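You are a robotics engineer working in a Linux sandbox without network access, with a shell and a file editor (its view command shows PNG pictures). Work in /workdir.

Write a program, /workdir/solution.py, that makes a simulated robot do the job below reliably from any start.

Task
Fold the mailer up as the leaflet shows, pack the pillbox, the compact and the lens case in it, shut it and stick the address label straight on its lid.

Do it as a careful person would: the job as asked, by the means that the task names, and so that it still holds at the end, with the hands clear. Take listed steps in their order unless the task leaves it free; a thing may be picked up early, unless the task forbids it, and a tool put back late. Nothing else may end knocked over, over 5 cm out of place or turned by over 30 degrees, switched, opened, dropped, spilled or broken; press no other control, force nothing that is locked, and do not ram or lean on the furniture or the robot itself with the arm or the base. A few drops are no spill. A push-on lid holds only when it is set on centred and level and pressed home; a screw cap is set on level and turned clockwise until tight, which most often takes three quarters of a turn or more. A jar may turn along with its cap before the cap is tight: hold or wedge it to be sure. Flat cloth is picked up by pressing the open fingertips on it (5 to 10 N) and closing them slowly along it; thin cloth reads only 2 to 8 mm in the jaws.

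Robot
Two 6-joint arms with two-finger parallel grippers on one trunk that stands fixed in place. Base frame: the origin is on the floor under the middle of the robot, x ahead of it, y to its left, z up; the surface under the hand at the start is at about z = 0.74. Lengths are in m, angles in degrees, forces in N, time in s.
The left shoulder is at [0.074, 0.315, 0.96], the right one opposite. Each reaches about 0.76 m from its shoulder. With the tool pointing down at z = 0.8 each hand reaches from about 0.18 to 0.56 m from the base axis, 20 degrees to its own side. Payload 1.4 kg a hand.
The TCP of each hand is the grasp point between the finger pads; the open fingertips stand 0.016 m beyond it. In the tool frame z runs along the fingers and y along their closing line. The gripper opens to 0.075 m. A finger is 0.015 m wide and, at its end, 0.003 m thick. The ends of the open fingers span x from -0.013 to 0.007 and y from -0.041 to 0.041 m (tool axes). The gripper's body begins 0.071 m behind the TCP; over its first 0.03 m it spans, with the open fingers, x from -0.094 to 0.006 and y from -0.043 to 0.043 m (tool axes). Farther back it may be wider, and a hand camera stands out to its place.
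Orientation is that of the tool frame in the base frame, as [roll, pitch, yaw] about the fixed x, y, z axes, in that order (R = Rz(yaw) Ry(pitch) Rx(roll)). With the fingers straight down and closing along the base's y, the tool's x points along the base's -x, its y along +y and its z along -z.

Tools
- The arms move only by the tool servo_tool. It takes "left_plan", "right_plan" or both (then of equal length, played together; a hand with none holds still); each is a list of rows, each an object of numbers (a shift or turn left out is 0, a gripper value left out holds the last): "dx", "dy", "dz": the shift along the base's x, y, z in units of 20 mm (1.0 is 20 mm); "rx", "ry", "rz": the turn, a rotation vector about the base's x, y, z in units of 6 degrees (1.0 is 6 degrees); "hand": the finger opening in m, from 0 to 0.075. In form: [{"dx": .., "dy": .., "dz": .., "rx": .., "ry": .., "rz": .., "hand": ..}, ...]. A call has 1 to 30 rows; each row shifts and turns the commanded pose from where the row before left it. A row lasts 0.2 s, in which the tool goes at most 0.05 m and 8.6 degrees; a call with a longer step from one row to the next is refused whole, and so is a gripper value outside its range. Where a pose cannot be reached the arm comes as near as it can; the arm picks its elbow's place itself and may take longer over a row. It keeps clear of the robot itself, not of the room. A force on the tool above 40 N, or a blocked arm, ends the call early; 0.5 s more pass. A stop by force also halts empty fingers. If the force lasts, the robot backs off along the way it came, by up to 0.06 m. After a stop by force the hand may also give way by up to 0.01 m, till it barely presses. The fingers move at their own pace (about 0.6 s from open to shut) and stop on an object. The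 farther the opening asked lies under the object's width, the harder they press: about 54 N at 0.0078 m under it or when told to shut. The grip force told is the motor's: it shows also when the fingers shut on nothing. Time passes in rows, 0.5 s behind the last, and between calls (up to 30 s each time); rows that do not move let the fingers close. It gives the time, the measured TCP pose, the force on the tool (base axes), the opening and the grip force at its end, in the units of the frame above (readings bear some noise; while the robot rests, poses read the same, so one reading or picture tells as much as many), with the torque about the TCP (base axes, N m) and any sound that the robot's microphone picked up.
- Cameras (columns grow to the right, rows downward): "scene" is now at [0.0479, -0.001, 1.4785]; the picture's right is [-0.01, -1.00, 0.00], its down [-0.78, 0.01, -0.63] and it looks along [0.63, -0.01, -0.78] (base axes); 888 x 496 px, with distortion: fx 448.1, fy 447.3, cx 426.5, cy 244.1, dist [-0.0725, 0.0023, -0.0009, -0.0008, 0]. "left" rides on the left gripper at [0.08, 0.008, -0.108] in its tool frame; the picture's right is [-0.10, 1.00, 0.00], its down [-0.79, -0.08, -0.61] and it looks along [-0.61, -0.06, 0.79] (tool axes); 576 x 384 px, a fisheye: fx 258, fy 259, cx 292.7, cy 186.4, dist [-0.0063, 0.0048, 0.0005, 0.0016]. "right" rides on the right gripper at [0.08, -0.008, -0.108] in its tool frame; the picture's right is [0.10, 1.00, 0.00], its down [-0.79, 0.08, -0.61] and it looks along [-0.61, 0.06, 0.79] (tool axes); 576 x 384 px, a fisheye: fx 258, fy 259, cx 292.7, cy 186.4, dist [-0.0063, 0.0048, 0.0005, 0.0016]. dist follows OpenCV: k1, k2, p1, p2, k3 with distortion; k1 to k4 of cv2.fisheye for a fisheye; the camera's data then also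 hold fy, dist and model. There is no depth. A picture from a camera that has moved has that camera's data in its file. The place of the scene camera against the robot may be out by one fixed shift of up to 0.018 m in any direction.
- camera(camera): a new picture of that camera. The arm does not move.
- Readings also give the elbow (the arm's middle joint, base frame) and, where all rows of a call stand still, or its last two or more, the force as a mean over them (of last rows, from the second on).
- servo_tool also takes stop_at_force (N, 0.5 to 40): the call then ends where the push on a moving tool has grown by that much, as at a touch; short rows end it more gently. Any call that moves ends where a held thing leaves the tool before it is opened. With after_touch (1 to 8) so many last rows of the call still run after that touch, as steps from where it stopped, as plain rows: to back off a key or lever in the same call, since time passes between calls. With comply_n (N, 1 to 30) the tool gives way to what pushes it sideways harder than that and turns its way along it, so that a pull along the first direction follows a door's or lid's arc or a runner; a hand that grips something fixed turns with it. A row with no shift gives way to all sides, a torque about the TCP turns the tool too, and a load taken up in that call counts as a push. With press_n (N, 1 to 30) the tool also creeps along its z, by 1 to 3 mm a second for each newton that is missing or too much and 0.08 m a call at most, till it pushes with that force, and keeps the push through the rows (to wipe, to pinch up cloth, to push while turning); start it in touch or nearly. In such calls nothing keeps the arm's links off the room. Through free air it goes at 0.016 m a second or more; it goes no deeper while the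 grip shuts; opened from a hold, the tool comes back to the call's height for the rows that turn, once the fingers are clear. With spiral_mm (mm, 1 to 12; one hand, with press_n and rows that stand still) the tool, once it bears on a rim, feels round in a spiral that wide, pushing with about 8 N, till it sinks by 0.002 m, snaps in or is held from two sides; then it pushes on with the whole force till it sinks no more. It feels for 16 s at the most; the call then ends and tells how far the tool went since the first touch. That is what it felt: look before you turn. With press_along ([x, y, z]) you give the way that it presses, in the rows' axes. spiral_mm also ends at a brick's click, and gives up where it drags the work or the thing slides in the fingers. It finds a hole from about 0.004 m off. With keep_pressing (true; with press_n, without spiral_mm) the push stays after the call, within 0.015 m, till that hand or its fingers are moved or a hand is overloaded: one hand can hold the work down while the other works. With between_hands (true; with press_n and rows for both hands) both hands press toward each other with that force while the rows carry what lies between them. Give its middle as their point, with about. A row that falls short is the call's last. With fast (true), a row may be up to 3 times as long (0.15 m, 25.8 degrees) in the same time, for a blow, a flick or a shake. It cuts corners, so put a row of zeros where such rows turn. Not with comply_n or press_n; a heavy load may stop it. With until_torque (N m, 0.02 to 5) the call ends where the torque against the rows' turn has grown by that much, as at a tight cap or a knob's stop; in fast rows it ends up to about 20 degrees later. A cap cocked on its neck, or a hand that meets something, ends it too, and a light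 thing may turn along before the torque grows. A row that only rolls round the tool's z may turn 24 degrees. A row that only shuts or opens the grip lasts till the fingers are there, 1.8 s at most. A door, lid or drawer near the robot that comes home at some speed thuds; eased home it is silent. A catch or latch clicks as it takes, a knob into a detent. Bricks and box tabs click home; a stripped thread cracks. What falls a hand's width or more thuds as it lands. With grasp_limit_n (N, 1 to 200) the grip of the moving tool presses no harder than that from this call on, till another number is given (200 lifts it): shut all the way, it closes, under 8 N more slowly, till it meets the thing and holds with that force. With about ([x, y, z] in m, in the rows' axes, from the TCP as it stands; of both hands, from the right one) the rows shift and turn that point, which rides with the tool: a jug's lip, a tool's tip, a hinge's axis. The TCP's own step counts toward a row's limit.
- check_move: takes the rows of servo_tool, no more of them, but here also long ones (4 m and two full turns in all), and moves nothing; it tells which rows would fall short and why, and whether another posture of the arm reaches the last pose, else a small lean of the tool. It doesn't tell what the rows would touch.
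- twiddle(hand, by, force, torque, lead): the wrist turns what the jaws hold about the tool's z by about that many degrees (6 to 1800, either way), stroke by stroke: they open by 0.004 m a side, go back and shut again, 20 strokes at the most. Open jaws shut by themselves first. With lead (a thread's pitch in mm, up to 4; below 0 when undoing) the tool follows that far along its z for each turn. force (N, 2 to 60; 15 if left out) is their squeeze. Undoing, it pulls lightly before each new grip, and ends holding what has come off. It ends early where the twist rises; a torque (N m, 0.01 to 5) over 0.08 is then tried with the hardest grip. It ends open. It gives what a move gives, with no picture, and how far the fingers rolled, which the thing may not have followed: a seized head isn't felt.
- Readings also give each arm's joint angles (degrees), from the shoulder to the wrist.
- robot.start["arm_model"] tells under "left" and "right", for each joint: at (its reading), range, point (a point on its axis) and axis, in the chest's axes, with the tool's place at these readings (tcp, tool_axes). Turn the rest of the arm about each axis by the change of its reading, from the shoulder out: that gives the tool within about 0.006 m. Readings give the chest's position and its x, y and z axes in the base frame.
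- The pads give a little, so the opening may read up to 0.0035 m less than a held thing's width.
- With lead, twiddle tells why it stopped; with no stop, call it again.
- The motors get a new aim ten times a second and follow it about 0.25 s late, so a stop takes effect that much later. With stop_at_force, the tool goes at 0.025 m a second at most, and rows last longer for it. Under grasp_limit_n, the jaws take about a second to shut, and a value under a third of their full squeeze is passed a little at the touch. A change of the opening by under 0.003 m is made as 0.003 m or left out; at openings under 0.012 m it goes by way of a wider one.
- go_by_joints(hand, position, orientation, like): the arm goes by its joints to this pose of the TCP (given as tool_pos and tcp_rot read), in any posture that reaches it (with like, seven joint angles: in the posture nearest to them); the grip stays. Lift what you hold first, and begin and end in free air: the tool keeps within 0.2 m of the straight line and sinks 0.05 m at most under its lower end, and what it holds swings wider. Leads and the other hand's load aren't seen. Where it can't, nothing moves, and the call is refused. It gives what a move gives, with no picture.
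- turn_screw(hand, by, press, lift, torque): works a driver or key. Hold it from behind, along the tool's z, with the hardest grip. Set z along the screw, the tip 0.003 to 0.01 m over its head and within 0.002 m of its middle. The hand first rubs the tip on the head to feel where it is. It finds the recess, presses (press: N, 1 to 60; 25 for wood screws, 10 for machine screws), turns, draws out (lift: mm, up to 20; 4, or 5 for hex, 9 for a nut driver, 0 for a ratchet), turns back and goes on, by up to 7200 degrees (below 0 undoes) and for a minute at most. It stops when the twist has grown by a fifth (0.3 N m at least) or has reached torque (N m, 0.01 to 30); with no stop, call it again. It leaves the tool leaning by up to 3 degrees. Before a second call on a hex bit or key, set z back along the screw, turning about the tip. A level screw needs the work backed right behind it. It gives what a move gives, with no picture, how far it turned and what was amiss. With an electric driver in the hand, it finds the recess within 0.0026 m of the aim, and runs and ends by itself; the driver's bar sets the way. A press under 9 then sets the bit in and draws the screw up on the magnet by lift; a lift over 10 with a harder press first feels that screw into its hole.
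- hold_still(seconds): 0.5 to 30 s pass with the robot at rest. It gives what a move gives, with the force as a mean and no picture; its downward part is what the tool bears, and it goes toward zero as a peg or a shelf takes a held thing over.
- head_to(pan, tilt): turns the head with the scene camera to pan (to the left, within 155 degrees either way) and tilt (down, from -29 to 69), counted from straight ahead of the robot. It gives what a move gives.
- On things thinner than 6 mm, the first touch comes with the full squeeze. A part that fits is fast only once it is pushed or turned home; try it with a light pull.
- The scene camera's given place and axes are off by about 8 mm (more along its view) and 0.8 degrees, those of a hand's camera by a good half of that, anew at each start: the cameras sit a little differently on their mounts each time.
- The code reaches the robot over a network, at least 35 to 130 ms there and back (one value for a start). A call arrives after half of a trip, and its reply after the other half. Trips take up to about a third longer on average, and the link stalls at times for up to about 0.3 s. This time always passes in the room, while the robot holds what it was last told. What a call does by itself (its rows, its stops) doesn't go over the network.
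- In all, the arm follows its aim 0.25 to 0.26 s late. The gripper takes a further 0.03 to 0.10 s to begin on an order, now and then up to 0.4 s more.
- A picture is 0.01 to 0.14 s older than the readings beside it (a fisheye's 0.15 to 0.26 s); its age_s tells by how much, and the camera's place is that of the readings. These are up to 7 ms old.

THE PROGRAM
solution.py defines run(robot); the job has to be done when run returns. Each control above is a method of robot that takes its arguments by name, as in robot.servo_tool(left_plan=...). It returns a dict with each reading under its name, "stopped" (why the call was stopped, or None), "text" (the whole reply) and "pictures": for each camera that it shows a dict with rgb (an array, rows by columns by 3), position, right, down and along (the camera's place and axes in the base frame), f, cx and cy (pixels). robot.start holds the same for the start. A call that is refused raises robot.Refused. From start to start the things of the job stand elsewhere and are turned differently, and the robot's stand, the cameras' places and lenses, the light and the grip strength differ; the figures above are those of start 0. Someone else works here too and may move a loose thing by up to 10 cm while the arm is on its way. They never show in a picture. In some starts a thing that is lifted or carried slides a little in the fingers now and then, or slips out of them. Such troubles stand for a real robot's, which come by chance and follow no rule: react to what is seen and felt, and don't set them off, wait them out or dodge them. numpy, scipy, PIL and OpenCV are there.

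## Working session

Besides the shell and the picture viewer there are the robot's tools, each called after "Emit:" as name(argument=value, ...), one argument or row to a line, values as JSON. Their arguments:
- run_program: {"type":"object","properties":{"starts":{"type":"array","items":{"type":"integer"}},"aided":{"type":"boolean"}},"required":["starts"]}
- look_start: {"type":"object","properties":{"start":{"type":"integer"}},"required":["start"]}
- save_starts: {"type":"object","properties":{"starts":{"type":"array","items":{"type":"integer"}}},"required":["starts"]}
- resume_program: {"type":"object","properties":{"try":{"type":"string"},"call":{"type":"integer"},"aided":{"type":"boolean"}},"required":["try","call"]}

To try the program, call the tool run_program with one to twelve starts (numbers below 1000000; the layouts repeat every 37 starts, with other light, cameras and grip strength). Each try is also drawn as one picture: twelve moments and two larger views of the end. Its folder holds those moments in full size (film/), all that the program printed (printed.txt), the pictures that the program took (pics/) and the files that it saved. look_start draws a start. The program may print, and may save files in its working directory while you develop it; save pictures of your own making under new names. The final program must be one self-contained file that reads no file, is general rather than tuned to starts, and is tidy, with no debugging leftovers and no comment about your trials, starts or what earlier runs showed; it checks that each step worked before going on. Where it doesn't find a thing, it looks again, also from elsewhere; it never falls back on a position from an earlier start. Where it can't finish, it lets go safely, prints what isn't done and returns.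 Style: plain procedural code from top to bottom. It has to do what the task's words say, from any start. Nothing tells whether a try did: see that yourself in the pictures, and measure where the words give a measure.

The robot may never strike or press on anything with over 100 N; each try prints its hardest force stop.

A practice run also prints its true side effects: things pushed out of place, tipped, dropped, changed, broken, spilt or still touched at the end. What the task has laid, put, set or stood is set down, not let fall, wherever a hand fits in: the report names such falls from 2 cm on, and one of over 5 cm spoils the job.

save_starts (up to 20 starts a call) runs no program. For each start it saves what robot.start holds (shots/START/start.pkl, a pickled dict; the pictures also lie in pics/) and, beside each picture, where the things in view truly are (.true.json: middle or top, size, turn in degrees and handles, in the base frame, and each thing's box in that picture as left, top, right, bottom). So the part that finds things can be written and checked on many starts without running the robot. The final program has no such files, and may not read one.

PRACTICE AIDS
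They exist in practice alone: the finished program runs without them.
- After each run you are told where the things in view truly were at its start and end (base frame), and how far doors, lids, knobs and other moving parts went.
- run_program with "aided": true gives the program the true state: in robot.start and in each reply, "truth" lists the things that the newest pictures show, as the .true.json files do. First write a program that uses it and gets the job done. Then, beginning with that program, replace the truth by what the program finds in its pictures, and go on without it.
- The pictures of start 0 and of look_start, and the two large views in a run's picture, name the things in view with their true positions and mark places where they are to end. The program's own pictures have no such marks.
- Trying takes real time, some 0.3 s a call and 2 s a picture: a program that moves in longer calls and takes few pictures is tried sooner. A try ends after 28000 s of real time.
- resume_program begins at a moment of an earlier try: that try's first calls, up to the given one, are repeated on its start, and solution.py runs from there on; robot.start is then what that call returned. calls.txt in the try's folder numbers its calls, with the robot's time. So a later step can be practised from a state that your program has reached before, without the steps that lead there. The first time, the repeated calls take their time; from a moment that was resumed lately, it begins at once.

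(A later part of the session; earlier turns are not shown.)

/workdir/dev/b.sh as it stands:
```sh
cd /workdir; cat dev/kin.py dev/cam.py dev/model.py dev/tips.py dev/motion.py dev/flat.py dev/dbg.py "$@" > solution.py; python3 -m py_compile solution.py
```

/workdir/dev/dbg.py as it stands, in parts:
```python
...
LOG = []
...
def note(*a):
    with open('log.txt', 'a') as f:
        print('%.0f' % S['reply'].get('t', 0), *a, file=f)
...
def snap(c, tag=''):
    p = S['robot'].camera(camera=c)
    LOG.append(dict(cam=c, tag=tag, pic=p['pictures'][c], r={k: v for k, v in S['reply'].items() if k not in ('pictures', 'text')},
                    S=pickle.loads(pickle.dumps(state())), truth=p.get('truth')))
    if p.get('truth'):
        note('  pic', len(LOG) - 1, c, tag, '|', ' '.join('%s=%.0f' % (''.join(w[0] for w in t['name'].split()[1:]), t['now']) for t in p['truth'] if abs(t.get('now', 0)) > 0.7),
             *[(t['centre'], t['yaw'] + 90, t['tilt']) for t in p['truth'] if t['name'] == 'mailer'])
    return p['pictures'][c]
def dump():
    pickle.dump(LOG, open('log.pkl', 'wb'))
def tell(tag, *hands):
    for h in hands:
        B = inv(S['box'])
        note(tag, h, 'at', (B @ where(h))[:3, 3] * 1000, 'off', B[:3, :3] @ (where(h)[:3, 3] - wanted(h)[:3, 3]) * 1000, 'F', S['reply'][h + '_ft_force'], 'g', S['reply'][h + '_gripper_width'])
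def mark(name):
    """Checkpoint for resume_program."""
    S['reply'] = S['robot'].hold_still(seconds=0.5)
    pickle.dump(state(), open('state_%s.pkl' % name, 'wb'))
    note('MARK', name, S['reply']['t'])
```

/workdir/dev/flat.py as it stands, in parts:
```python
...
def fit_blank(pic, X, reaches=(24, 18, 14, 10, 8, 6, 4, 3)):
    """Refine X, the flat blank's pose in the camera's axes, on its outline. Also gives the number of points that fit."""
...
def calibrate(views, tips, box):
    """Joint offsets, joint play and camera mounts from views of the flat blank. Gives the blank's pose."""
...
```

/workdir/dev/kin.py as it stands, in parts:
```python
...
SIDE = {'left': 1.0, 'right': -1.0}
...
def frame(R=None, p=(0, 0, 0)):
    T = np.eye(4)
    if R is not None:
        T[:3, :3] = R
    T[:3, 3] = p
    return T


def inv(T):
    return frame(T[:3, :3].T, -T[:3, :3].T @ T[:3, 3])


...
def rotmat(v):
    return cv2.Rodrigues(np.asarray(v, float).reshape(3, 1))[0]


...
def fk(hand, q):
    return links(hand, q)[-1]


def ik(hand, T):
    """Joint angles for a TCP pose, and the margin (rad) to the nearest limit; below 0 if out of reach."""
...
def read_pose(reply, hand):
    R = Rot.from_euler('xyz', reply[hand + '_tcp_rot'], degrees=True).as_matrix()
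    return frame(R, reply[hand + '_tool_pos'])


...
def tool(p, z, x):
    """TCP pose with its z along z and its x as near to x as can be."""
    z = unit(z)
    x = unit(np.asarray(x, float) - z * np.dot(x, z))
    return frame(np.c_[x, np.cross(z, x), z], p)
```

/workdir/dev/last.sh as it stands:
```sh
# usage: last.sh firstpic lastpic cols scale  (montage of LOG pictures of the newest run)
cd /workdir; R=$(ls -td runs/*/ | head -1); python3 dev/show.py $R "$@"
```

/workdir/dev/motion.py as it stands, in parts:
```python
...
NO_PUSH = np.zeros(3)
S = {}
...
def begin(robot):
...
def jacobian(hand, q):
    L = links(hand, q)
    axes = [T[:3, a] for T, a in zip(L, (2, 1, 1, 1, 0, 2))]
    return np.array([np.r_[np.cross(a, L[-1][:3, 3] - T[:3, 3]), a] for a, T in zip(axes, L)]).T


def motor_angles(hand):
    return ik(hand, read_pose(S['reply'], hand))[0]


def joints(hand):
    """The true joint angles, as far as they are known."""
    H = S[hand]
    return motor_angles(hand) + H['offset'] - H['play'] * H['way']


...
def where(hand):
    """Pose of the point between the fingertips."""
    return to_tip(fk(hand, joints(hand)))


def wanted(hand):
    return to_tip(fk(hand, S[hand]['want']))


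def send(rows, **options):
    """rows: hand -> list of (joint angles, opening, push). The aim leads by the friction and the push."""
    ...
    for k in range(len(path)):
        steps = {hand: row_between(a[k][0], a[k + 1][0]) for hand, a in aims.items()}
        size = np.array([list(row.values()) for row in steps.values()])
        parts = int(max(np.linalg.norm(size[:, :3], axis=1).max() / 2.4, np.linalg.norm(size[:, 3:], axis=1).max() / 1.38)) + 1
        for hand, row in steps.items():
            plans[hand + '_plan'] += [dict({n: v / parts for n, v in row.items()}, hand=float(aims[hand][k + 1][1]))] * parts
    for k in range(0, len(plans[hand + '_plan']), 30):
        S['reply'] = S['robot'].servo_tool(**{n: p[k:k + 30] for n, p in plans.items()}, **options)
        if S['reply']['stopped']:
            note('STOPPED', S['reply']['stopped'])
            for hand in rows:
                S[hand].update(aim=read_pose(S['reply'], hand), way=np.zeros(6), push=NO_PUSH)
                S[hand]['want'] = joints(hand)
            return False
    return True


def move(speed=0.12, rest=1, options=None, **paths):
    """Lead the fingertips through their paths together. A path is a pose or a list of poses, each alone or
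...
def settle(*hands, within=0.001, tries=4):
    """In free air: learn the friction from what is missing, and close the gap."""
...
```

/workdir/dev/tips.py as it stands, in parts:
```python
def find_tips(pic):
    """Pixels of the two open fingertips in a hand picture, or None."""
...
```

View /workdir/start0/pics/000_scene.png

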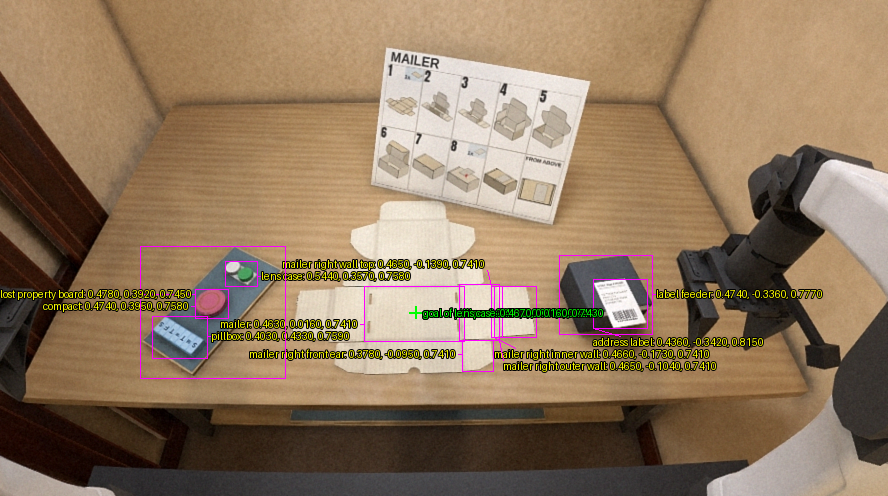

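```bash
cd /workdir; ls runs/008_start0; grep -n hold runs/008_start0/calls.txt; head -5 runs/008_start0/calls.txt; tail -30 runs/008_start0/log.txt; cat dev/show.py
```

```text
calls.txt
film
film.png
log.pkl
log.txt
pics
printed.txt
solution.py
state_cal.pkl
state_lift.pkl
41:41 69.2 s hold_still
67:67 101.2 s hold_still
1 2.0 s servo_tool
2 5.9 s servo_tool
3 7.7 s servo_tool
4 8.7 s servo_tool
5 8.8 s camera
49   pic 8 right cal |  ([0.463, 0.016, 0.741], 1.0, 0)
49 right 258 0.8958333333333334 True
54   pic 9 right cal |  ([0.463, 0.016, 0.741], 1.0, 0)
54 right 301 0.9435736677115988 True
57   pic 10 right cal |  ([0.463, 0.016, 0.741], 1.0, 0)
57 right 267 0.9368421052631579 True
62   pic 11 right cal |  ([0.463, 0.016, 0.741], 1.0, 0)
62 right 241 0.8607142857142858 True
67 left offset [ 0.2  0.   0.4  2.2 -1.1  1.4] play [1.8 2.  0.8 0.8 1.9 0.5] eye [ 1.2  5.  -4.8] [-0.2  0.4 -0. ]
67 right offset [-0.1 -0.4  1.1  0.9 -0.7  2. ] play [1.6 1.4 0.6 0.6 1.5 0.7] eye [ 7.1 -4.5 -3.2] [ 0.4 -0.3 -0.2]
67 calibration rms 0.6569309905932017 [455.5  20.  741.5]
69 MARK cal 69.2
79 above left at [19.7 45.9 18.3] off [-0.3  0.9 -1.7] F [-1.2, 2.1, 1.7] g 0.0
80 hold left at [20.1 46.3  2.7] off [0.1 1.3 1.2] F [0.9, 1.5, 14.2] g 0.0
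90 above right at [-135.7  -40.6   14.5] off [-0.7 -0.6 -0.5] F [5.3, 4.3, -4.8] g 0.0
91 table right at [-137.8  -42.8    0.6] off [-2.8 -2.8  2.1] F [1.0, 0.9, 9.2] g 0.0
91   pic 12 right  |  ([0.463, 0.016, 0.741], 1.0, 0)
91   pic 13 scene  |  ([0.463, 0.016, 0.741], 1.0, 0)
93 edge right at [-136.1  -44.4    0.7] off [-14.1  -4.4   2.2] F [-10.4, -6.4, 8.9] g 0.0
93   pic 14 right  |  ([0.463, 0.016, 0.741], 1.0, 0)
95 lift right at [-117.5  -38.3   14.3] off [3.  1.7 4.5] F [-0.4, -0.1, -3.7] g 0.0
95   pic 15 right  |  ([0.463, 0.016, 0.741], 1.0, 0)
96 lift right at [-111.9  -32.1   25.5] off [5.7 7.9 4.8] F [-1.4, 0.1, -5.4] g 0.0
96   pic 16 right  |  ([0.463, 0.016, 0.741], 1.0, 0)
98 lift right at [-107.6  -32.7   35.1] off [5.2 7.3 4.1] F [-1.0, 0.4, -6.0] g 0.0
98   pic 17 right  |  ([0.463, 0.016, 0.741], 1.0, 0)
100 lift right at [-98.2 -35.5  47.3] off [4.2 4.5 2.9] F [0.0, 0.2, -6.3] g 0.0
100   pic 18 right  |  ([0.463, 0.016, 0.741], 1.0, 0)
100   pic 19 scene  |  ([0.463, 0.016, 0.741], 1.0, 0)
101 MARK lift 101.2
import sys,pickle,cv2,numpy as np
sys.path.append('/workdir/dev');from mont import mont
L=pickle.load(open(sys.argv[1]+'/log.pkl','rb'))
idx=eval(sys.argv[2]) if len(sys.argv)>2 else range(len(L))
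ims=[]
for i in idx:
    if i>=len(L): break
    e=L[i];im=e['pic']['rgb'][...,::-1]
    if e['cam']!='scene': im=im[::-1,::-1]
    else:
        for f in ['kin','cam']: exec(open(f'/workdir/dev/{f}.py').read())
        B=e['S'].get('box')
        if B is not None:
            u,v=project(e['pic'],cam_pose(e['pic']),apply(B,(0.03,0,0.04))).astype(int)
            u=int(np.clip(u,144,888-144));v=int(np.clip(v,96,496-96))
            im=cv2.resize(im[v-96:v+96,u-144:u+144],None,fx=2,fy=2,interpolation=cv2.INTER_CUBIC)
        else: im=cv2.resize(im,(576,322))
    im=im.copy();cv2.putText(im,f"{i%len(L)} {e['cam']} {e['tag']}",(3,14),0,0.55,(0,255,255),1);ims.append(im)
mont(ims,int(sys.argv[3]) if len(sys.argv)>3 else 3,'/tmp/a.png',float(sys.argv[4]) if len(sys.argv)>4 else 0.8)
```

```bash
cd /workdir; cat > dev/t7.py <<'E'
import pickle
for f in ['kin','cam','model','motion']: exec(open(f'/workdir/dev/{f}.py').read())
np.set_printoptions(precision=2,suppress=True,linewidth=200)
L=pickle.load(open('runs/008_start0/log.pkl','rb'))
D=[];T=[]
for e in L:
    for h in SIDE:
        q=ik(h,read_pose(e['r'],h))[0]; qa=ik(h,e['S'][h]['aim'])[0]
        tau=jacobian(h,q).T@np.r_[e['r'][h+'_ft_force'],e['r'][h+'_wrist_torque']]
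        D.append(qa-q);T.append(-tau)
D=np.array(D);T=np.array(T)
for j in range(6):
    A=np.c_[D[:,j],np.ones(len(D))];c=np.linalg.lstsq(A,T[:,j],rcond=None)[0]
    print(j+1,c,np.std(A@c-T[:,j]),np.degrees(D[:,j]).std())
E
python3 dev/t7.py
```

```text
1 [37.56 -0.1 ] 0.3715596763542871 0.46555389495319277
2 [55.53  1.12] 1.4384506183395265 2.510801097488007
3 [92.18  0.39] 0.5798233445991395 1.249586836829198
4 [-8.36  0.67] 1.2251974260298677 1.3046410122459389
5 [4.5  0.08] 0.2417401492445447 0.8034052442024913
6 [ 4.86 -0.05] 0.14901496504041373 0.8156878980488248
```

```bash
cd /workdir; cat > dev/lib.py <<'E'
def run(robot):
    begin(robot)
    if robot.start['t']>1:
        import glob
        for f in sorted(glob.glob('/workdir/runs/*/state_*.pkl')):
            if FROM in f: S.update(pickle.load(open(f,'rb')))
    try: work()
    except Failed as e: note('FAILED',e)
    finally: dump()
def lean(p,heading,tilt=0,toward=None,point=(0,0,0)):
    """heading: where the camera side points (deg); tilt: how far the wrist leans toward `toward` (deg)."""
    a=math.radians(heading); t=math.radians(heading if toward is None else toward)
    R=rotmat(np.array([-math.sin(t),math.cos(t),0])*math.radians(tilt))@tool((0,0,0),(0,0,-1),(math.cos(a),math.sin(a),0))[:3,:3]
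    return frame(R,np.asarray(p,float)-R@point)
def park(*hands):
    move(**{h:lean((0.27,0.4*SIDE[h],0.93),180) for h in hands})
def survey(B):
    views=[];tips={}
    for h,s in SIDE.items():
        move(**{h:B@lean((-0.04,0.08*s,0.15),180-30*s)})
        for p,head,tilt,tow in [((-0.0,0.03,0.08),150,10,150),((-0.03,0.02,0.07),80,25,140),((0.02,0.0,0.07),130,35,130),((-0.06,-0.03,0.07),220,15,150),((0.03,0.07,0.07),180,25,90),((-0.07,0.03,0.08),130,10,240)]:
            move(**{h:B@lean((p[0],p[1]*s,p[2]),head*s,tilt,tow*s)},rest=2)
            settle(h,within=0.002,tries=1)
            pic=snap(h,'cal')
            X,n,part,info=fit_blank(pic,inv(fk(h,joints(h))@S[h]['eye'])@B)
            t=find_tips(pic)
            note(h,n,part,t is not None)
            if t is not None: tips.setdefault(h,[]).append(t)
            if n>120 and part>0.7: views.append(dict(hand=h,q=motor_angles(h),way=S[h]['way'].copy(),X=X))
        tips[h]=(pic,np.median(tips[h],0))
        move(**{h:B@lean((-0.04,0.08*s,0.15),180-30*s)})
        park(h)
    return calibrate(views,tips,B)
E
cat > dev/exp6.py <<'E'
FROM='008_start0/state_cal'
def work():
    B=S['box']
    hold=lambda z:B@lean((0.02,0.04,z),90,15,90)
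    move(left=[(hold(0.1),0.05),hold(0.02)]);settle('left')
    move(left=[hold(0.0015),(None,None,(0,0,-5))],speed=0.03);tell('hold','left')
    w=0.04
    f=lambda x,z,t=15:B@lean((x,-0.04,z),270,t,180,(0.002,w/2,0))
    move(right=[(f(-0.124,0.1),w),f(-0.124,0.012)]);settle('right');tell('above','right')
    move(right=[f(-0.124,-0.002)],speed=0.02);tell('table','right')
    snap('right')
    move(right=[f(-0.124,-0.004)],speed=0.02);tell('table','right')
    for x in (-0.118,-0.112,-0.106):
        move(right=[f(x,-0.002)],speed=0.02);tell('edge','right')
    snap('right')
    for a in (5,10,20,30,45):
        r=0.063-0.012;a=math.radians(a)
        move(right=f(-0.0565-r*math.cos(a),-0.002+0.063*math.sin(a)),speed=0.02);tell('lift','right')
        snap('right')
    snap('scene')
    mark('lift')
E
sh dev/b.sh dev/lib.py dev/exp6.py
```

```text
(no output)
```

Emit:
resume_program(
  try="008_start0",
  call=41,
  aided=true,
)

```text
start 0: the program crashed; ended at 69 s after 0 calls; force stops 0; side effects: none; picture: runs/009_start0/film.png
truly, at the start (base frame, m): mailer middle [0.463, 0.016, 0.741], turned -89.0 degrees; pillbox middle [0.403, 0.433, 0.759], turned 62.0 degrees; mailer inside top [0.467, 0.016, 0.743], turned -89.0 degrees; compact middle [0.474, 0.395, 0.758], turned 62.0 degrees; lens case middle [0.544, 0.357, 0.758], turned 62.0 degrees; address label middle [0.436, -0.342, 0.815], turned -82.0 degrees; label feeder middle [0.474, -0.336, 0.777], turned -82.0 degrees; mailer right inner wall middle [0.466, -0.173, 0.741], turned to 0.0 degrees (shut 90.0, open 0.0); mailer right wall top middle [0.465, -0.139, 0.741], turned to 0.0 degrees (shut 90.0, open 0.0); mailer right front ear middle [0.378, -0.095,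 0.741], turned to -0.0 degrees (shut 90.0, open 0.0); lost property board middle [0.478, 0.392, 0.745], turned 62.0 degrees; mailer right outer wall middle [0.465, -0.104, 0.741], turned to -0.0 degrees (shut 90.0, open 0.0)
truly, at the end (base frame, m): mailer middle [0.463, 0.016, 0.741], turned -89.0 degrees; pillbox middle [0.403, 0.433, 0.759], turned 62.0 degrees; mailer inside top [0.467, 0.016, 0.743], turned -89.0 degrees; compact middle [0.474, 0.395, 0.758], turned 62.0 degrees; lens case middle [0.544, 0.357, 0.758], turned 62.0 degrees; address label middle [0.436, -0.342, 0.815], turned -82.0 degrees; label feeder middle [0.474, -0.336, 0.777], turned -82.0 degrees; lost property board middle [0.478, 0.392, 0.745], turned 62.0 degrees; mailer left inner wall middle [0.461, 0.205, 0.741], turned to 0.0 degrees (shut 90.0, open 0.0); mailer left front ear middle [0.375, 0.124, 0.741], turned to -0.0 degrees (shut 90.0, open 0.0); mailer right inner wall middle [0.466, -0.173, 0.741], turned to 0.0 degrees (shut 90.0, open 0.0); mailer left wall top middle [0.461, 0.171, 0.741], turned to 0.0 degrees (shut 90.0, open 0.0); mailer right front ear middle [0.378, -0.095, 0.741], turned to -0.0 degrees (shut 90.0, open 0.0); mailer right wall top middle [0.465, -0.139, 0.741], turned to 0.0 degrees (shut 90.0, open 0.0); mailer left outer wall middle [0.462, 0.136, 0.741], turned to -0.0 degrees (shut 90.0, open 0.0); mailer right outer wall middle [0.465, -0.104, 0.741], turned to -0.0 degrees (shut 90.0, open 0.0)
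truly, parts that move: mailer right inner wall turns from 90 (shut) to 0 (open) degrees: 0 at the start, 0 to 0 on the way, 0 at the end; mailer right wall top turns from 90 (shut) to 0 (open) degrees: 0 at the start, 0 to 0 on the way, 0 at the end; mailer right front ear turns from 90 (shut) to 0 (open) degrees: -0 at the start, -0 to -0 on the way, -0 at the end; mailer right outer wall turns from 90 (shut) to 0 (open) degrees: -0 at the start, -0 to -0 on the way, -0 at the end; mailer left inner wall turns from 90 (shut) to 0 (open) degrees: 0 at the start, 0 to 0 on the way, 0 at the end; mailer left front ear turns from 90 (shut) to 0 (open) degrees: -0 at the start, -0 to -0 on the way, -0 at the end; mailer left wall top turns from 90 (shut) to 0 (open) degrees: 0 at the start, 0 to 0 on the way, 0 at the end; mailer left outer wall turns from 90 (shut) to 0 (open) degrees: -0 at the start, -0 to -0 on the way, -0 at the end
Traceback (most recent call last):
  File "solution.py", line 528, in run
    begin(robot)
    ~~~~~^^^^^^^
  File "solution.py", line 305, in begin
    eye=inv(pose) @ cam_pose(robot.start['pictures'][hand]))
                             ~~~~~~~~~~~~~~~~~~~~~~~^^^^^^
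KeyError: 'left'
```

```bash
cd /workdir; python3 - <<'E'
s=open('dev/lib.py').read()
s=s.replace("""    begin(robot)
    if robot.start['t']>1:
        import glob
""","""    if robot.start['t']<1: begin(robot)
    else:
        S.update(robot=robot,reply=robot.start)
        import glob
""")
open('dev/lib.py','w').write(s)
E
cat > dev/l.sh <<'E'
cd /workdir; R=$(ls -td runs/*/ | head -1); echo $R; cat $R/log.txt | tail -${1:-60} | cut -c1-${2:-170}
E
sh dev/b.sh dev/lib.py dev/exp6.py
```

```text
(no output)
```

Emit:
resume_program(
  try="008_start0",
  call=41,
  aided=true,
)

```text
start 0: the program ran to its end; ended at 101 s after 30 calls; force stops 0; side effects: lp box is still touched; picture: runs/010_start0/film.png
truly, at the start (base frame, m): mailer middle [0.463, 0.016, 0.741], turned -89.0 degrees; pillbox middle [0.403, 0.433, 0.759], turned 62.0 degrees; mailer inside top [0.467, 0.016, 0.743], turned -89.0 degrees; compact middle [0.474, 0.395, 0.758], turned 62.0 degrees; lens case middle [0.544, 0.357, 0.758], turned 62.0 degrees; address label middle [0.436, -0.342, 0.815], turned -82.0 degrees; label feeder middle [0.474, -0.336, 0.777], turned -82.0 degrees; mailer right inner wall middle [0.466, -0.173, 0.741], turned to 0.0 degrees (shut 90.0, open 0.0); mailer right wall top middle [0.465, -0.139, 0.741], turned to 0.0 degrees (shut 90.0, open 0.0); mailer right front ear middle [0.378, -0.095, 0.741], turned to -0.0 degrees (shut 90.0, open 0.0); lost property board middle [0.478, 0.392, 0.745], turned 62.0 degrees; mailer right outer wall middle [0.465, -0.104, 0.741], turned to -0.0 degrees (shut 90.0, open 0.0)
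truly, at the end (base frame, m): mailer middle [0.463, 0.016, 0.741], turned -89.0 degrees; pillbox middle [0.403, 0.433, 0.759], turned 62.0 degrees; mailer inside top [0.467, 0.016, 0.743], turned -89.0 degrees; compact middle [0.474, 0.395, 0.758], turned 62.0 degrees; lens case middle [0.544, 0.357, 0.758], turned 62.0 degrees; address label middle [0.436, -0.342, 0.815], turned -82.0 degrees; mailer back wall middle [0.551, 0.017, 0.741], turned to -0.0 degrees (shut 90.0, open 0.0); mailer left outer wall middle [0.462, 0.136, 0.741], turned to 0.0 degrees (shut 90.0, open 0.0); mailer left back ear middle [0.548, 0.127, 0.741], turned to 0.0 degrees (shut 90.0, open 0.0); mailer left wall top middle [0.461, 0.17, 0.741], turned to -0.0 degrees (shut 90.0, open 0.0); mailer front wall middle [0.376, 0.014, 0.741], turned to 0.0 degrees (shut 90.0, open 0.0); mailer right front ear middle [0.378, -0.095, 0.742], turned to -0.0 degrees (shut 90.0, open 0.0); mailer left front ear middle [0.375, 0.124, 0.741], turned to 0.0 degrees (shut 90.0, open 0.0); mailer left inner wall middle [0.461, 0.205, 0.741], turned to -0.0 degrees (shut 90.0, open 0.0); mailer lid middle [0.638, 0.018, 0.741], turned to -0.0 degrees (shut 90.0, open 0.0); mailer right outer wall middle [0.465, -0.104, 0.741], turned to -0.0 degrees (shut 90.0, open 0.0)
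truly, parts that move: mailer right inner wall turns from 90 (shut) to 0 (open) degrees: 0 at the start, 0 to 0 on the way, 0 at the end; mailer right wall top turns from 90 (shut) to 0 (open) degrees: 0 at the start, 0 to 0 on the way, 0 at the end; mailer right front ear turns from 90 (shut) to 0 (open) degrees: -0 at the start, -0 to -0 on the way, -0 at the end; mailer right outer wall turns from 90 (shut) to 0 (open) degrees: -0 at the start, -0 to -0 on the way, -0 at the end; mailer left inner wall turns from 90 (shut) to 0 (open) degrees: 0 at the start, 0 to 0 on the way, -0 at the end; mailer left front ear turns from 90 (shut) to 0 (open) degrees: -0 at the start, -0 to -0 on the way, 0 at the end; mailer left wall top turns from 90 (shut) to 0 (open) degrees: 0 at the start, 0 to 0 on the way, -0 at the end; mailer left outer wall turns from 90 (shut) to 0 (open) degrees: -0 at the start, -0 to -0 on the way, 0 at the end
```

```bash
cd /workdir; sh dev/l.sh; sh dev/last.sh "range(0,8)" 4 0.8
```

```text
runs/010_start0/
81 hold left at [21.6 38.1  3.6] off [ 1.6 -1.9  2.1] F [0.2, 1.4, 8.5] g 0.05
89 above right at [-117.   -56.5  101.4] off [-12.3 -18.5  84.3] F [-0.6, 0.1, 3.9] g 0.04
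90 table right at [-117.4  -56.4   90.2] off [-12.7 -18.4  87. ] F [0.6, -0.4, 3.5] g 0.04
90   pic 0 right  |  ([0.463, 0.016, 0.741], 1.0, 0)
91 table right at [-117.5  -56.8   87.8] off [-12.8 -18.8  86.6] F [0.3, -0.2, 3.2] g 0.04
92 edge right at [-105.8  -57.8   88.3] off [ -7.1 -19.8  85.1] F [-5.6, -7.4, -0.1] g 0.04
94 edge right at [-106.2  -58.8   88.2] off [-13.6 -20.8  85. ] F [-6.1, -6.0, 0.3] g 0.04
95 edge right at [-106.1  -58.8   88.3] off [-19.5 -20.8  85.1] F [-5.5, -6.8, 0.3] g 0.04
95   pic 1 right  |  ([0.463, 0.016, 0.741], 1.0, 0)
96 lift right at [-104.7  -60.3   87.6] off [-16.7 -22.3  79. ] F [-7.2, -6.7, -0.1] g 0.04
96   pic 2 right  |  ([0.463, 0.016, 0.741], 1.0, 0)
97 lift right at [-105.7  -59.9   87.3] off [-18.3 -21.9  73.1] F [-5.9, -6.7, -0.5] g 0.04
97   pic 3 right  |  ([0.463, 0.016, 0.741], 1.0, 0)
98 lift right at [-106.6  -59.5   87.4] off [-21.5 -21.5  62.7] F [-6.2, -7.6, -0.1] g 0.04
98   pic 4 right  |  ([0.463, 0.016, 0.741], 1.0, 0)
99 lift right at [-106.5  -59.4   87.4] off [-25.1 -21.4  52.7] F [-6.4, -6.5, -0.3] g 0.04
99   pic 5 right  |  ([0.463, 0.016, 0.741], 1.0, 0)
100 lift right at [-106.4  -59.4   87.5] off [-33.1 -21.4  39.8] F [-6.0, -7.1, -0.1] g 0.04
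100   pic 6 right  |  ([0.463, 0.016, 0.741], 1.0, 0)
100   pic 7 scene  |  ([0.463, 0.016, 0.741], 1.0, 0)
101 MARK lift 100.9
```

View /tmp/a.png

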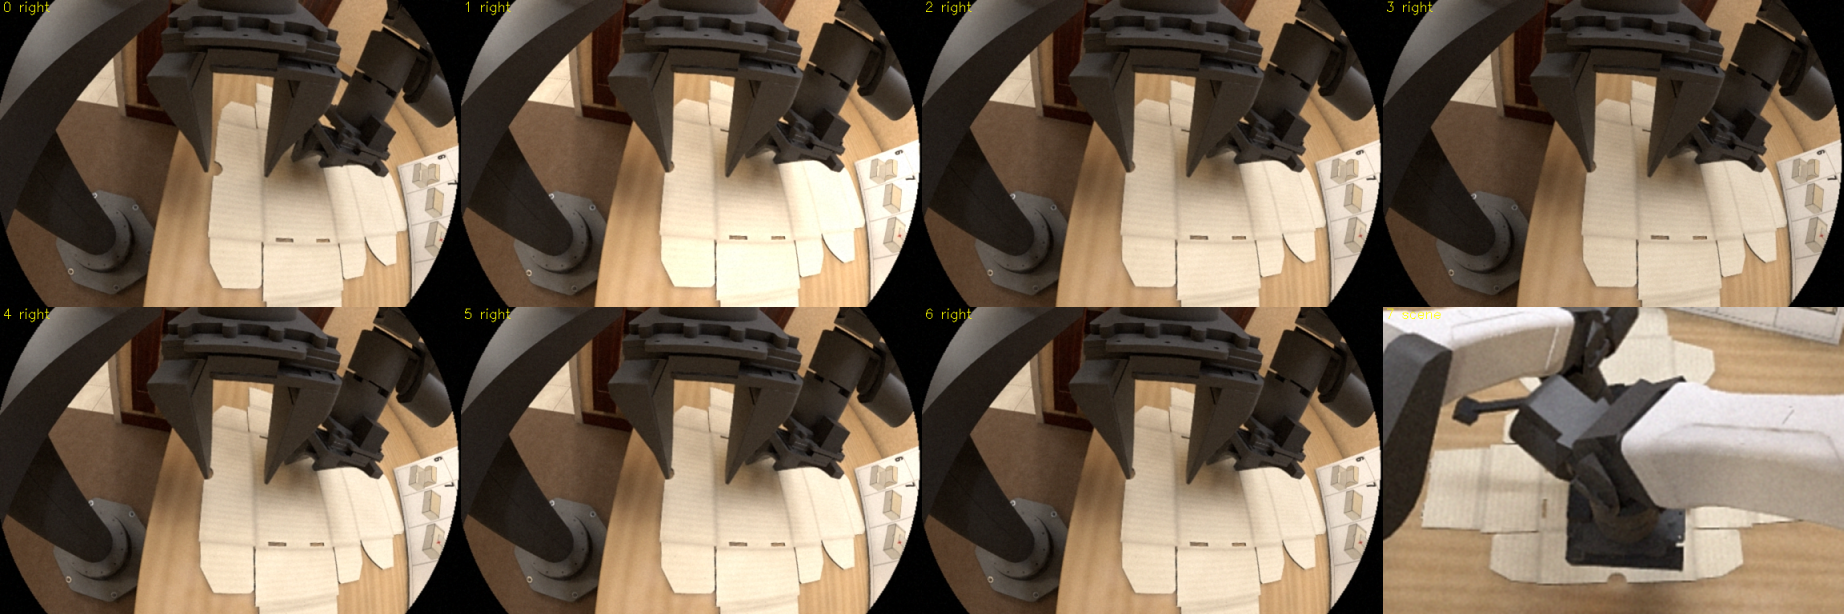

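```bash
cd /workdir; sed -n 45,56p runs/010_start0/calls.txt; cat runs/010_start0/printed.txt | head; grep -h -i -m3 "short\|clear" runs/00[3-7]*/printed.txt | cut -c1-400 | head -8; ls runs/010_start0/film
```

```text
45 77.9 s servo_tool
46 79.0 s servo_tool
47 80.8 s servo_tool
48 84.6 s servo_tool
49 85.6 s servo_tool
50 86.7 s servo_tool
51 87.7 s servo_tool
52 88.7 s servo_tool
53 90.3 s servo_tool
54 90.4 s camera
55 91.4 s servo_tool
56 92.4 s servo_tool
00_67s.png
01_74s.png
02_74s.png
03_81s.png
04_87s.png
05_87s.png
06_92s.png
07_92s.png
08_98s.png
09_100s.png
10_100s.png
11_101s.png
```

```bash
cd /workdir; python3 - <<'E'
s=open('dev/motion.py').read()
s=s.replace("""        if S['reply']['stopped']:
            note(""","""        said(S['reply'])
        if S['reply']['stopped']:
            note(""")
open('dev/motion.py','w').write(s)
E
cat >> dev/dbg.py <<'E'
def said(r):
    with open('text.txt','a') as f: print(r['text'],'\n',file=f)
E
cat > dev/exp6.py <<'E'
FROM='008_start0/state_cal'
def work():
    B=S['box']
    hold=lambda z:B@lean((0.05,0.06,z),90,20,100)
    move(left=[(hold(0.1),0.07),hold(0.02)]);settle('left')
    move(left=[hold(0.0015),(None,None,(0,0,-5))],speed=0.03);tell('hold','left')
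    w=0.04
    f=lambda x,z,t=15:B@lean((x,-0.06,z),270,25,230,(0.002,w/2,0))
    move(right=[(f(-0.124,0.1),w),f(-0.124,0.012)]);settle('right');tell('above','right')
    move(right=[f(-0.124,-0.002)],speed=0.02);tell('table','right')
    snap('right')
    move(right=[f(-0.124,-0.004)],speed=0.02);tell('table','right')
    for x in (-0.118,-0.112,-0.106):
        move(right=[f(x,-0.002)],speed=0.02);tell('edge','right')
    snap('right')
    for a in (5,10,20,30,45):
        r=0.063-0.012;a=math.radians(a)
        move(right=f(-0.0565-r*math.cos(a),-0.002+0.063*math.sin(a)),speed=0.02);tell('lift','right')
        snap('right')
    snap('scene')
    mark('lift')
E
sh dev/b.sh dev/lib.py dev/exp6.py
```

```text
(no output)
```

Emit:
resume_program(
  try="008_start0",
  call=41,
  aided=true,
)

```text
start 0: the program ran to its end; ended at 102 s after 27 calls; force stops 0; side effects: lp box is still touched; picture: runs/011_start0/film.png
truly, at the start (base frame, m): mailer middle [0.463, 0.016, 0.741], turned -89.0 degrees; pillbox middle [0.403, 0.433, 0.759], turned 62.0 degrees; mailer inside top [0.467, 0.016, 0.743], turned -89.0 degrees; compact middle [0.474, 0.395, 0.758], turned 62.0 degrees; lens case middle [0.544, 0.357, 0.758], turned 62.0 degrees; address label middle [0.436, -0.342, 0.815], turned -82.0 degrees; label feeder middle [0.474, -0.336, 0.777], turned -82.0 degrees; mailer right inner wall middle [0.466, -0.173, 0.741], turned to 0.0 degrees (shut 90.0, open 0.0); mailer right wall top middle [0.465, -0.139, 0.741], turned to 0.0 degrees (shut 90.0, open 0.0); mailer right front ear middle [0.378, -0.095, 0.741], turned to -0.0 degrees (shut 90.0, open 0.0); lost property board middle [0.478, 0.392, 0.745], turned 62.0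 degrees; mailer right outer wall middle [0.465, -0.104, 0.741], turned to -0.0 degrees (shut 90.0, open 0.0)
truly, at the end (base frame, m): mailer middle [0.463, 0.016, 0.741], turned -89.0 degrees; pillbox middle [0.403, 0.433, 0.759], turned 62.0 degrees; mailer inside top [0.467, 0.016, 0.743], turned -89.0 degrees; compact middle [0.474, 0.395, 0.758], turned 62.0 degrees; lens case middle [0.544, 0.357, 0.758], turned 62.0 degrees; address label middle [0.436, -0.342, 0.815], turned -82.0 degrees; mailer left back ear middle [0.548, 0.127, 0.741], turned to 0.0 degrees (shut 90.0, open 0.0); mailer left outer wall middle [0.462, 0.136, 0.741], turned to 0.0 degrees (shut 90.0, open 0.0); mailer back wall middle [0.551, 0.017, 0.741], turned to 0.0 degrees (shut 90.0, open 0.0); mailer right front ear middle [0.378, -0.096, 0.742], turned to -0.0 degrees (shut 90.0, open 0.0); mailer front wall middle [0.376, 0.014, 0.742], turned to 0.0 degrees (shut 90.0, open 0.0); mailer left wall top middle [0.461, 0.17, 0.741], turned to -0.0 degrees (shut 90.0, open 0.0); mailer right outer wall middle [0.465, -0.104, 0.741], turned to -0.0 degrees (shut 90.0, open 0.0); mailer left lid wing middle [0.637, 0.118, 0.741], turned to 0.0 degrees (shut 90.0, open 0.0); mailer left inner wall middle [0.461, 0.205, 0.741], turned to -0.0 degrees (shut 90.0, open 0.0); mailer right wall top middle [0.465, -0.139, 0.741], turned to 0.0 degrees (shut 90.0, open 0.0)
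truly, parts that move: mailer right inner wall turns from 90 (shut) to 0 (open) degrees: 0 at the start, 0 to 0 on the way, 0 at the end; mailer right wall top turns from 90 (shut) to 0 (open) degrees: 0 at the start, 0 to 0 on the way, 0 at the end; mailer right front ear turns from 90 (shut) to 0 (open) degrees: -0 at the start, -0 to -0 on the way, -0 at the end; mailer right outer wall turns from 90 (shut) to 0 (open) degrees: -0 at the start, -0 to -0 on the way, -0 at the end; mailer left inner wall turns from 90 (shut) to 0 (open) degrees: 0 at the start, 0 to 0 on the way, -0 at the end; mailer left front ear turns from 90 (shut) to 0 (open) degrees: -0 at the start, -0 to -0 on the way, 0 at the end; mailer left wall top turns from 90 (shut) to 0 (open) degrees: 0 at the start, 0 to 0 on the way, -0 at the end; mailer left outer wall turns from 90 (shut) to 0 (open) degrees: -0 at the start, -0 to -0 on the way, 0 at the end
```

```bash
cd /workdir; sh dev/l.sh; sh dev/last.sh "range(0,8)" 4 0.8; R=$(ls -td runs/*/ | head -1); tail -32 $R/text.txt | cut -c1-300
```

```text
runs/011_start0/
80 hold left at [50.  58.8  5.5] off [ 0.  -1.2  4. ] F [5.7, -1.7, 11.5] g 0.07
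86 above right at [-104.8  -59.3   17.3] off [ 0.1 -0.3 -0.7] F [-4.7, -5.5, 3.8] g 0.04
88 table right at [-105.3  -59.2    7.2] off [-0.4 -0.2  3.1] F [-2.2, -1.9, 9.9] g 0.04
88   pic 0 right  |  ([0.463, 0.016, 0.741], 1.0, 0)
89 table right at [-105.3  -59.2    7.1] off [-0.4 -0.2  5. ] F [-1.9, -3.0, 11.7] g 0.04
90 edge right at [-105.4  -59.7    6.4] off [-6.5 -0.7  2.3] F [-9.0, -6.0, 8.1] g 0.04
92 edge right at [-104.8  -60.     5.9] off [-11.9  -0.9   1.8] F [-9.4, -5.8, 9.0] g 0.04
93 edge right at [-103.9  -60.3    5.3] off [-17.   -1.2   1.3] F [-10.5, -5.8, 9.3] g 0.0403
93   pic 1 right  |  ([0.463, 0.016, 0.741], 1.0, 0)
94 lift right at [-96.7 -59.   11.5] off [-8.5  0.   1.9] F [4.3, 3.8, -3.6] g 0.04
94   pic 2 right  |  ([0.463, 0.016, 0.741], 1.0, 0)
95 lift right at [-93.6 -55.5  18.2] off [-6.   3.5  3.1] F [-0.4, 1.7, -5.4] g 0.04
95   pic 3 right  |  ([0.463, 0.016, 0.741], 1.0, 0)
97 lift right at [-87.6 -53.1  29.2] off [-2.3  5.9  3.6] F [-0.9, 1.6, -5.4] g 0.04
97   pic 4 right  |  ([0.463, 0.016, 0.741], 1.0, 0)
98 lift right at [-83.2 -53.7  39. ] off [-1.7  5.3  3.4] F [-1.6, 0.8, -6.3] g 0.04
98   pic 5 right  |  ([0.463, 0.016, 0.741], 1.0, 0)
100 lift right at [-75.4 -55.2  51.6] off [-2.   3.9  3. ] F [-0.5, 0.4, -5.8] g 0.04
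100   pic 6 right  |  ([0.463, 0.016, 0.741], 1.0, 0)
100   pic 7 scene  |  ([0.463, 0.016, 0.741], 1.0, 0)
102 MARK lift 101.8
right_wrist_torque: [0.14, -0.09, -0.09]
right_gripper_width: 0.04
right_grip_force: 0.0
right_joint angles: [42.8, 26.7, 0.0, 118.6, 7.1, 86.3, -49.7]
right_elbow: [0.1617, -0.206, 1.196]
right joints allow a turn about the tool's z of: [170.0, -60.0]
chest position: [-0.0001, 0.0, 0.96]
chest axes: [[1.0, 0.0, 0.0002], [0.0, 1.0, 0.0], [-0.0002, 0.0, 1.0]]
head pan, tilt: [-0.6, 51.1] 

t: 100.4
left_tool_pos: [0.5088, 0.0737, 0.7635]
left_tcp_rot: [175.3, 22.1, 90.6]
left_ft_force: [2.5, 1.1, 11.3]
left_wrist_torque: [0.15, 0.52, -0.04]
left_gripper_width: 0.07
left_grip_force: 0.2
left_joint angles: [25.2, 54.4, 0.0, 74.9, 36.4, 72.5, -61.0]
left_elbow: [0.2721, 0.2, 1.1141]
right_tool_pos: [0.3873, -0.0367, 0.8133]
right_tcp_rot: [-160.3, 19.7, -83.1]
right_ft_force: [-0.5, 0.4, -5.8]
right_wrist_torque: [0.09, -0.14, -0.1]
right_gripper_width: 0.04
right_grip_force: 0.0
right_joint angles: [42.0, 25.9, 0.0, 116.2, 10.6, 86.2, -50.6]
right_elbow: [0.1608, -0.2099, 1.198]
right joints allow a turn about the tool's z of: [180.0, -60.0]
chest position: [-0.0001, 0.0, 0.96]
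chest axes: [[1.0, 0.0, 0.0002], [0.0, 1.0, 0.0], [-0.0002, 0.0, 1.0]]
head pan, tilt: [-0.6, 51.1] 
```

View /tmp/a.png

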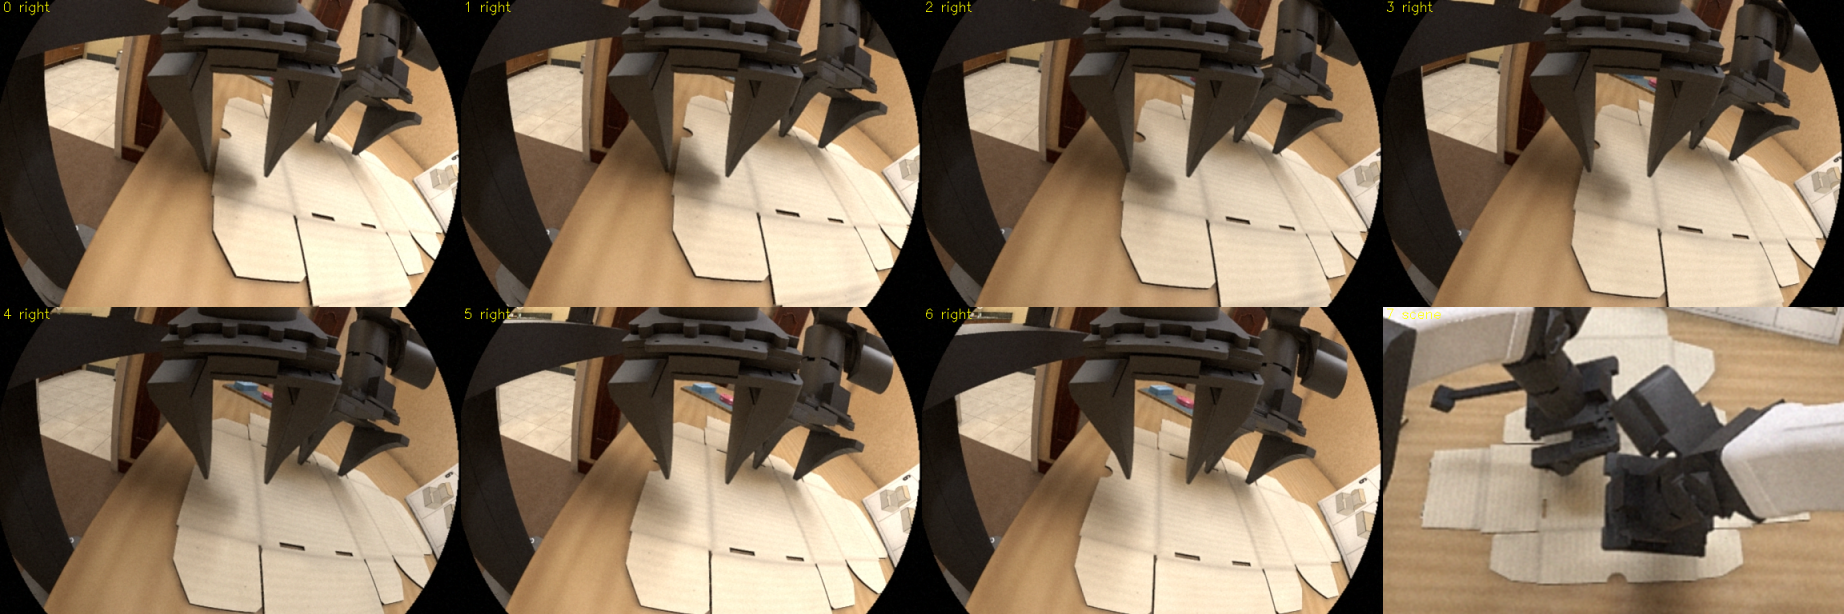

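```bash
cd /workdir; cat >> dev/lib.py <<'E'
def swing(hand,push,rows=5):
    """With the arm at rest where it is, lean the wrist on with this force."""
    H=S[hand]; q=joints(hand); tau=jacobian(hand,q)[:3].T@push
    way=np.where((np.arange(6)>2)&(np.abs(tau)>0.1),np.sign(tau),0)
    H['want']=q; H['way']=way
    send({hand:[(q,H['grip'],np.asarray(push)*k/rows) for k in list(range(rows+1))+[rows]]})
E
cat > dev/exp6.py <<'E'
FROM='008_start0/state_cal'
def ang(name):
    return ([t['now'] for t in LOG[-1]['truth'] if t['name']=='mailer '+name]+[np.nan])[0]
def work():
    B=S['box']
    hold=lambda z:B@lean((0.05,0.06,z),90,20,100)
    move(left=[(hold(0.1),0.07),hold(0.02)]);settle('left')
    move(left=[hold(0.0015),(None,None,(0,0,-5))],speed=0.03);tell('hold','left')
    w=0.04
    for tilt,tow,gap,F in [(20,245,0.003,2.5),(25,230,0.003,2.5),(15,270,0.002,2.5),(20,245,0.002,4)]:
        note('TRY',tilt,tow,gap,F)
        f=lambda x,z:B@lean((x,-0.06,z),270,tilt,tow,(0.005,w/2,0))
        x=-0.1195-gap
        move(right=[(f(x,0.04),w,NO_PUSH),f(x,0.008)]);settle('right');tell('above','right')
        move(right=[f(x,-0.003)],speed=0.01);tell('table','right')
        snap('right')
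        swing('right',np.array([F/2,0,0]));tell('edge','right')
        swing('right',np.array([F,0,0]));tell('edge','right')
        snap('right')
        T=wanted('right')
        for a in (5,10,20,30):
            a=math.radians(a)
            move(right=frame(None,B[:3,:3]@(0.063*(1-math.cos(a)),0,0.063*math.sin(a)))@T,speed=0.015);tell('lift','right')
            snap('right')
            if ang('front wall')<1 and a>0.1: break
        else: break
    snap('scene')
    mark('lift')
E
sh dev/b.sh dev/lib.py dev/exp6.py
```

```text
(no output)
```

Emit:
resume_program(
  try="008_start0",
  call=41,
  aided=true,
)

```text
start 0: the program ran to its end; ended at 102 s after 25 calls; force stops 0; side effects: lp box is still touched; picture: runs/012_start0/film.png
truly, at the start (base frame, m): mailer middle [0.463, 0.016, 0.741], turned -89.0 degrees; pillbox middle [0.403, 0.433, 0.759], turned 62.0 degrees; mailer inside top [0.467, 0.016, 0.743], turned -89.0 degrees; compact middle [0.474, 0.395, 0.758], turned 62.0 degrees; lens case middle [0.544, 0.357, 0.758], turned 62.0 degrees; address label middle [0.436, -0.342, 0.815], turned -82.0 degrees; label feeder middle [0.474, -0.336, 0.777], turned -82.0 degrees; mailer right inner wall middle [0.466, -0.173, 0.741], turned to 0.0 degrees (shut 90.0, open 0.0); mailer right wall top middle [0.465, -0.139, 0.741], turned to 0.0 degrees (shut 90.0, open 0.0); mailer right front ear middle [0.378, -0.095, 0.741], turned to -0.0 degrees (shut 90.0, open 0.0); lost property board middle [0.478, 0.392, 0.745], turned 62.0 degrees; mailer right outer wall middle [0.465, -0.104, 0.741], turned to -0.0 degrees (shut 90.0, open 0.0)
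truly, at the end (base frame, m): mailer middle [0.464, 0.015, 0.741], turned -89.0 degrees; pillbox middle [0.403, 0.433, 0.759], turned 62.0 degrees; mailer inside top [0.468, 0.015, 0.743], turned -89.0 degrees; compact middle [0.474, 0.395, 0.758], turned 62.0 degrees; lens case middle [0.544, 0.357, 0.758], turned 62.0 degrees; address label middle [0.436, -0.342, 0.815], turned -82.0 degrees; mailer left back ear middle [0.548, 0.127, 0.742], turned to 0.0 degrees (shut 90.0, open 0.0); mailer left outer wall middle [0.461, 0.135, 0.742], turned to 0.0 degrees (shut 90.0, open 0.0); mailer back wall middle [0.552, 0.017, 0.741], turned to -0.0 degrees (shut 90.0, open 0.0); mailer front wall middle [0.376, 0.014, 0.742], turned to 1.1 degrees (shut 90.0, open 0.0); mailer right front ear middle [0.379, -0.096, 0.742], turned to -0.0 degrees (shut 90.0, open 0.0); mailer left wall top middle [0.461, 0.17, 0.742], turned to -0.0 degrees (shut 90.0, open 0.0); mailer right outer wall middle [0.466, -0.105, 0.742], turned to 0.0 degrees (shut 90.0, open 0.0); mailer left lid wing middle [0.637, 0.119, 0.742], turned to 0.0 degrees (shut 90.0, open 0.0); mailer left inner wall middle [0.46, 0.204, 0.742], turned to -0.0 degrees (shut 90.0, open 0.0); mailer right wall top middle [0.467, -0.139, 0.742], turned to -0.0 degrees (shut 90.0, open 0.0)
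truly, parts that move: mailer right inner wall turns from 90 (shut) to 0 (open) degrees: 0 at the start, 0 to 0 on the way, 0 at the end; mailer right wall top turns from 90 (shut) to 0 (open) degrees: 0 at the start, 0 to 0 on the way, -0 at the end; mailer right front ear turns from 90 (shut) to 0 (open) degrees: -0 at the start, -0 to -0 on the way, -0 at the end; mailer right outer wall turns from 90 (shut) to 0 (open) degrees: -0 at the start, -0 to -0 on the way, 0 at the end; mailer left inner wall turns from 90 (shut) to 0 (open) degrees: 0 at the start, 0 to 0 on the way, -0 at the end; mailer left front ear turns from 90 (shut) to 0 (open) degrees: -0 at the start, -0 to -0 on the way, 0 at the end; mailer left wall top turns from 90 (shut) to 0 (open) degrees: 0 at the start, 0 to 0 on the way, -0 at the end; mailer left outer wall turns from 90 (shut) to 0 (open) degrees: -0 at the start, -0 to -0 on the way, 0 at the end
```

```bash
cd /workdir; sh dev/l.sh; sh dev/last.sh "range(0,8)" 4 0.8
```

```text
runs/012_start0/
80 hold left at [49.9 58.9  5.5] off [-0.1 -1.1  4. ] F [5.3, -1.5, 11.2] g 0.07
80 TRY 20 245 0.003 2.5
88 above right at [-102.3  -56.3   12.2] off [ 0.6 -0.6 -0.2] F [6.0, 3.7, -3.8] g 0.04
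90 table right at [-103.8  -56.7    4.3] off [-1.  -1.   2.8] F [0.5, -1.7, 7.8] g 0.04
90   pic 0 right  |  ([0.463, 0.016, 0.741], 1.0, 0)
92 edge right at [-100.2  -56.4    5.1] off [3.7 0.3 0.8] F [2.3, 1.9, -0.9] g 0.04
94 edge right at [-98.9 -57.3   5.1] off [ 1.2 -0.9 -0. ] F [0.4, 1.3, -1.4] g 0.0403
94   pic 1 right  |  ([0.463, 0.016, 0.741], 1.0, 0)
96 lift right at [-92.9 -57.9  15.1] off [ 7.  -1.5  4.5] F [-0.1, -0.2, -4.4] g 0.04
96   pic 2 right  | fw=1 ([0.464, 0.015, 0.741], 1.0, 0)
97 lift right at [-87.8 -54.9  21.3] off [11.4  1.5  5.3] F [-1.1, 1.3, -5.6] g 0.04
97   pic 3 right  | fw=1 ([0.464, 0.015, 0.741], 1.0, 0)
99 lift right at [-82.3 -51.2  32.3] off [14.1  5.2  5.7] F [-1.4, 1.3, -6.4] g 0.04
99   pic 4 right  | fw=1 ([0.464, 0.015, 0.741], 1.0, 0)
101 lift right at [-77.7 -52.2  41.8] off [14.   4.2  5.2] F [-1.0, 0.8, -5.8] g 0.04
101   pic 5 right  | fw=1 ([0.464, 0.015, 0.741], 1.0, 0)
101   pic 6 scene  | fw=1 ([0.464, 0.015, 0.741], 1.0, 0)
102 MARK lift 102.0
```

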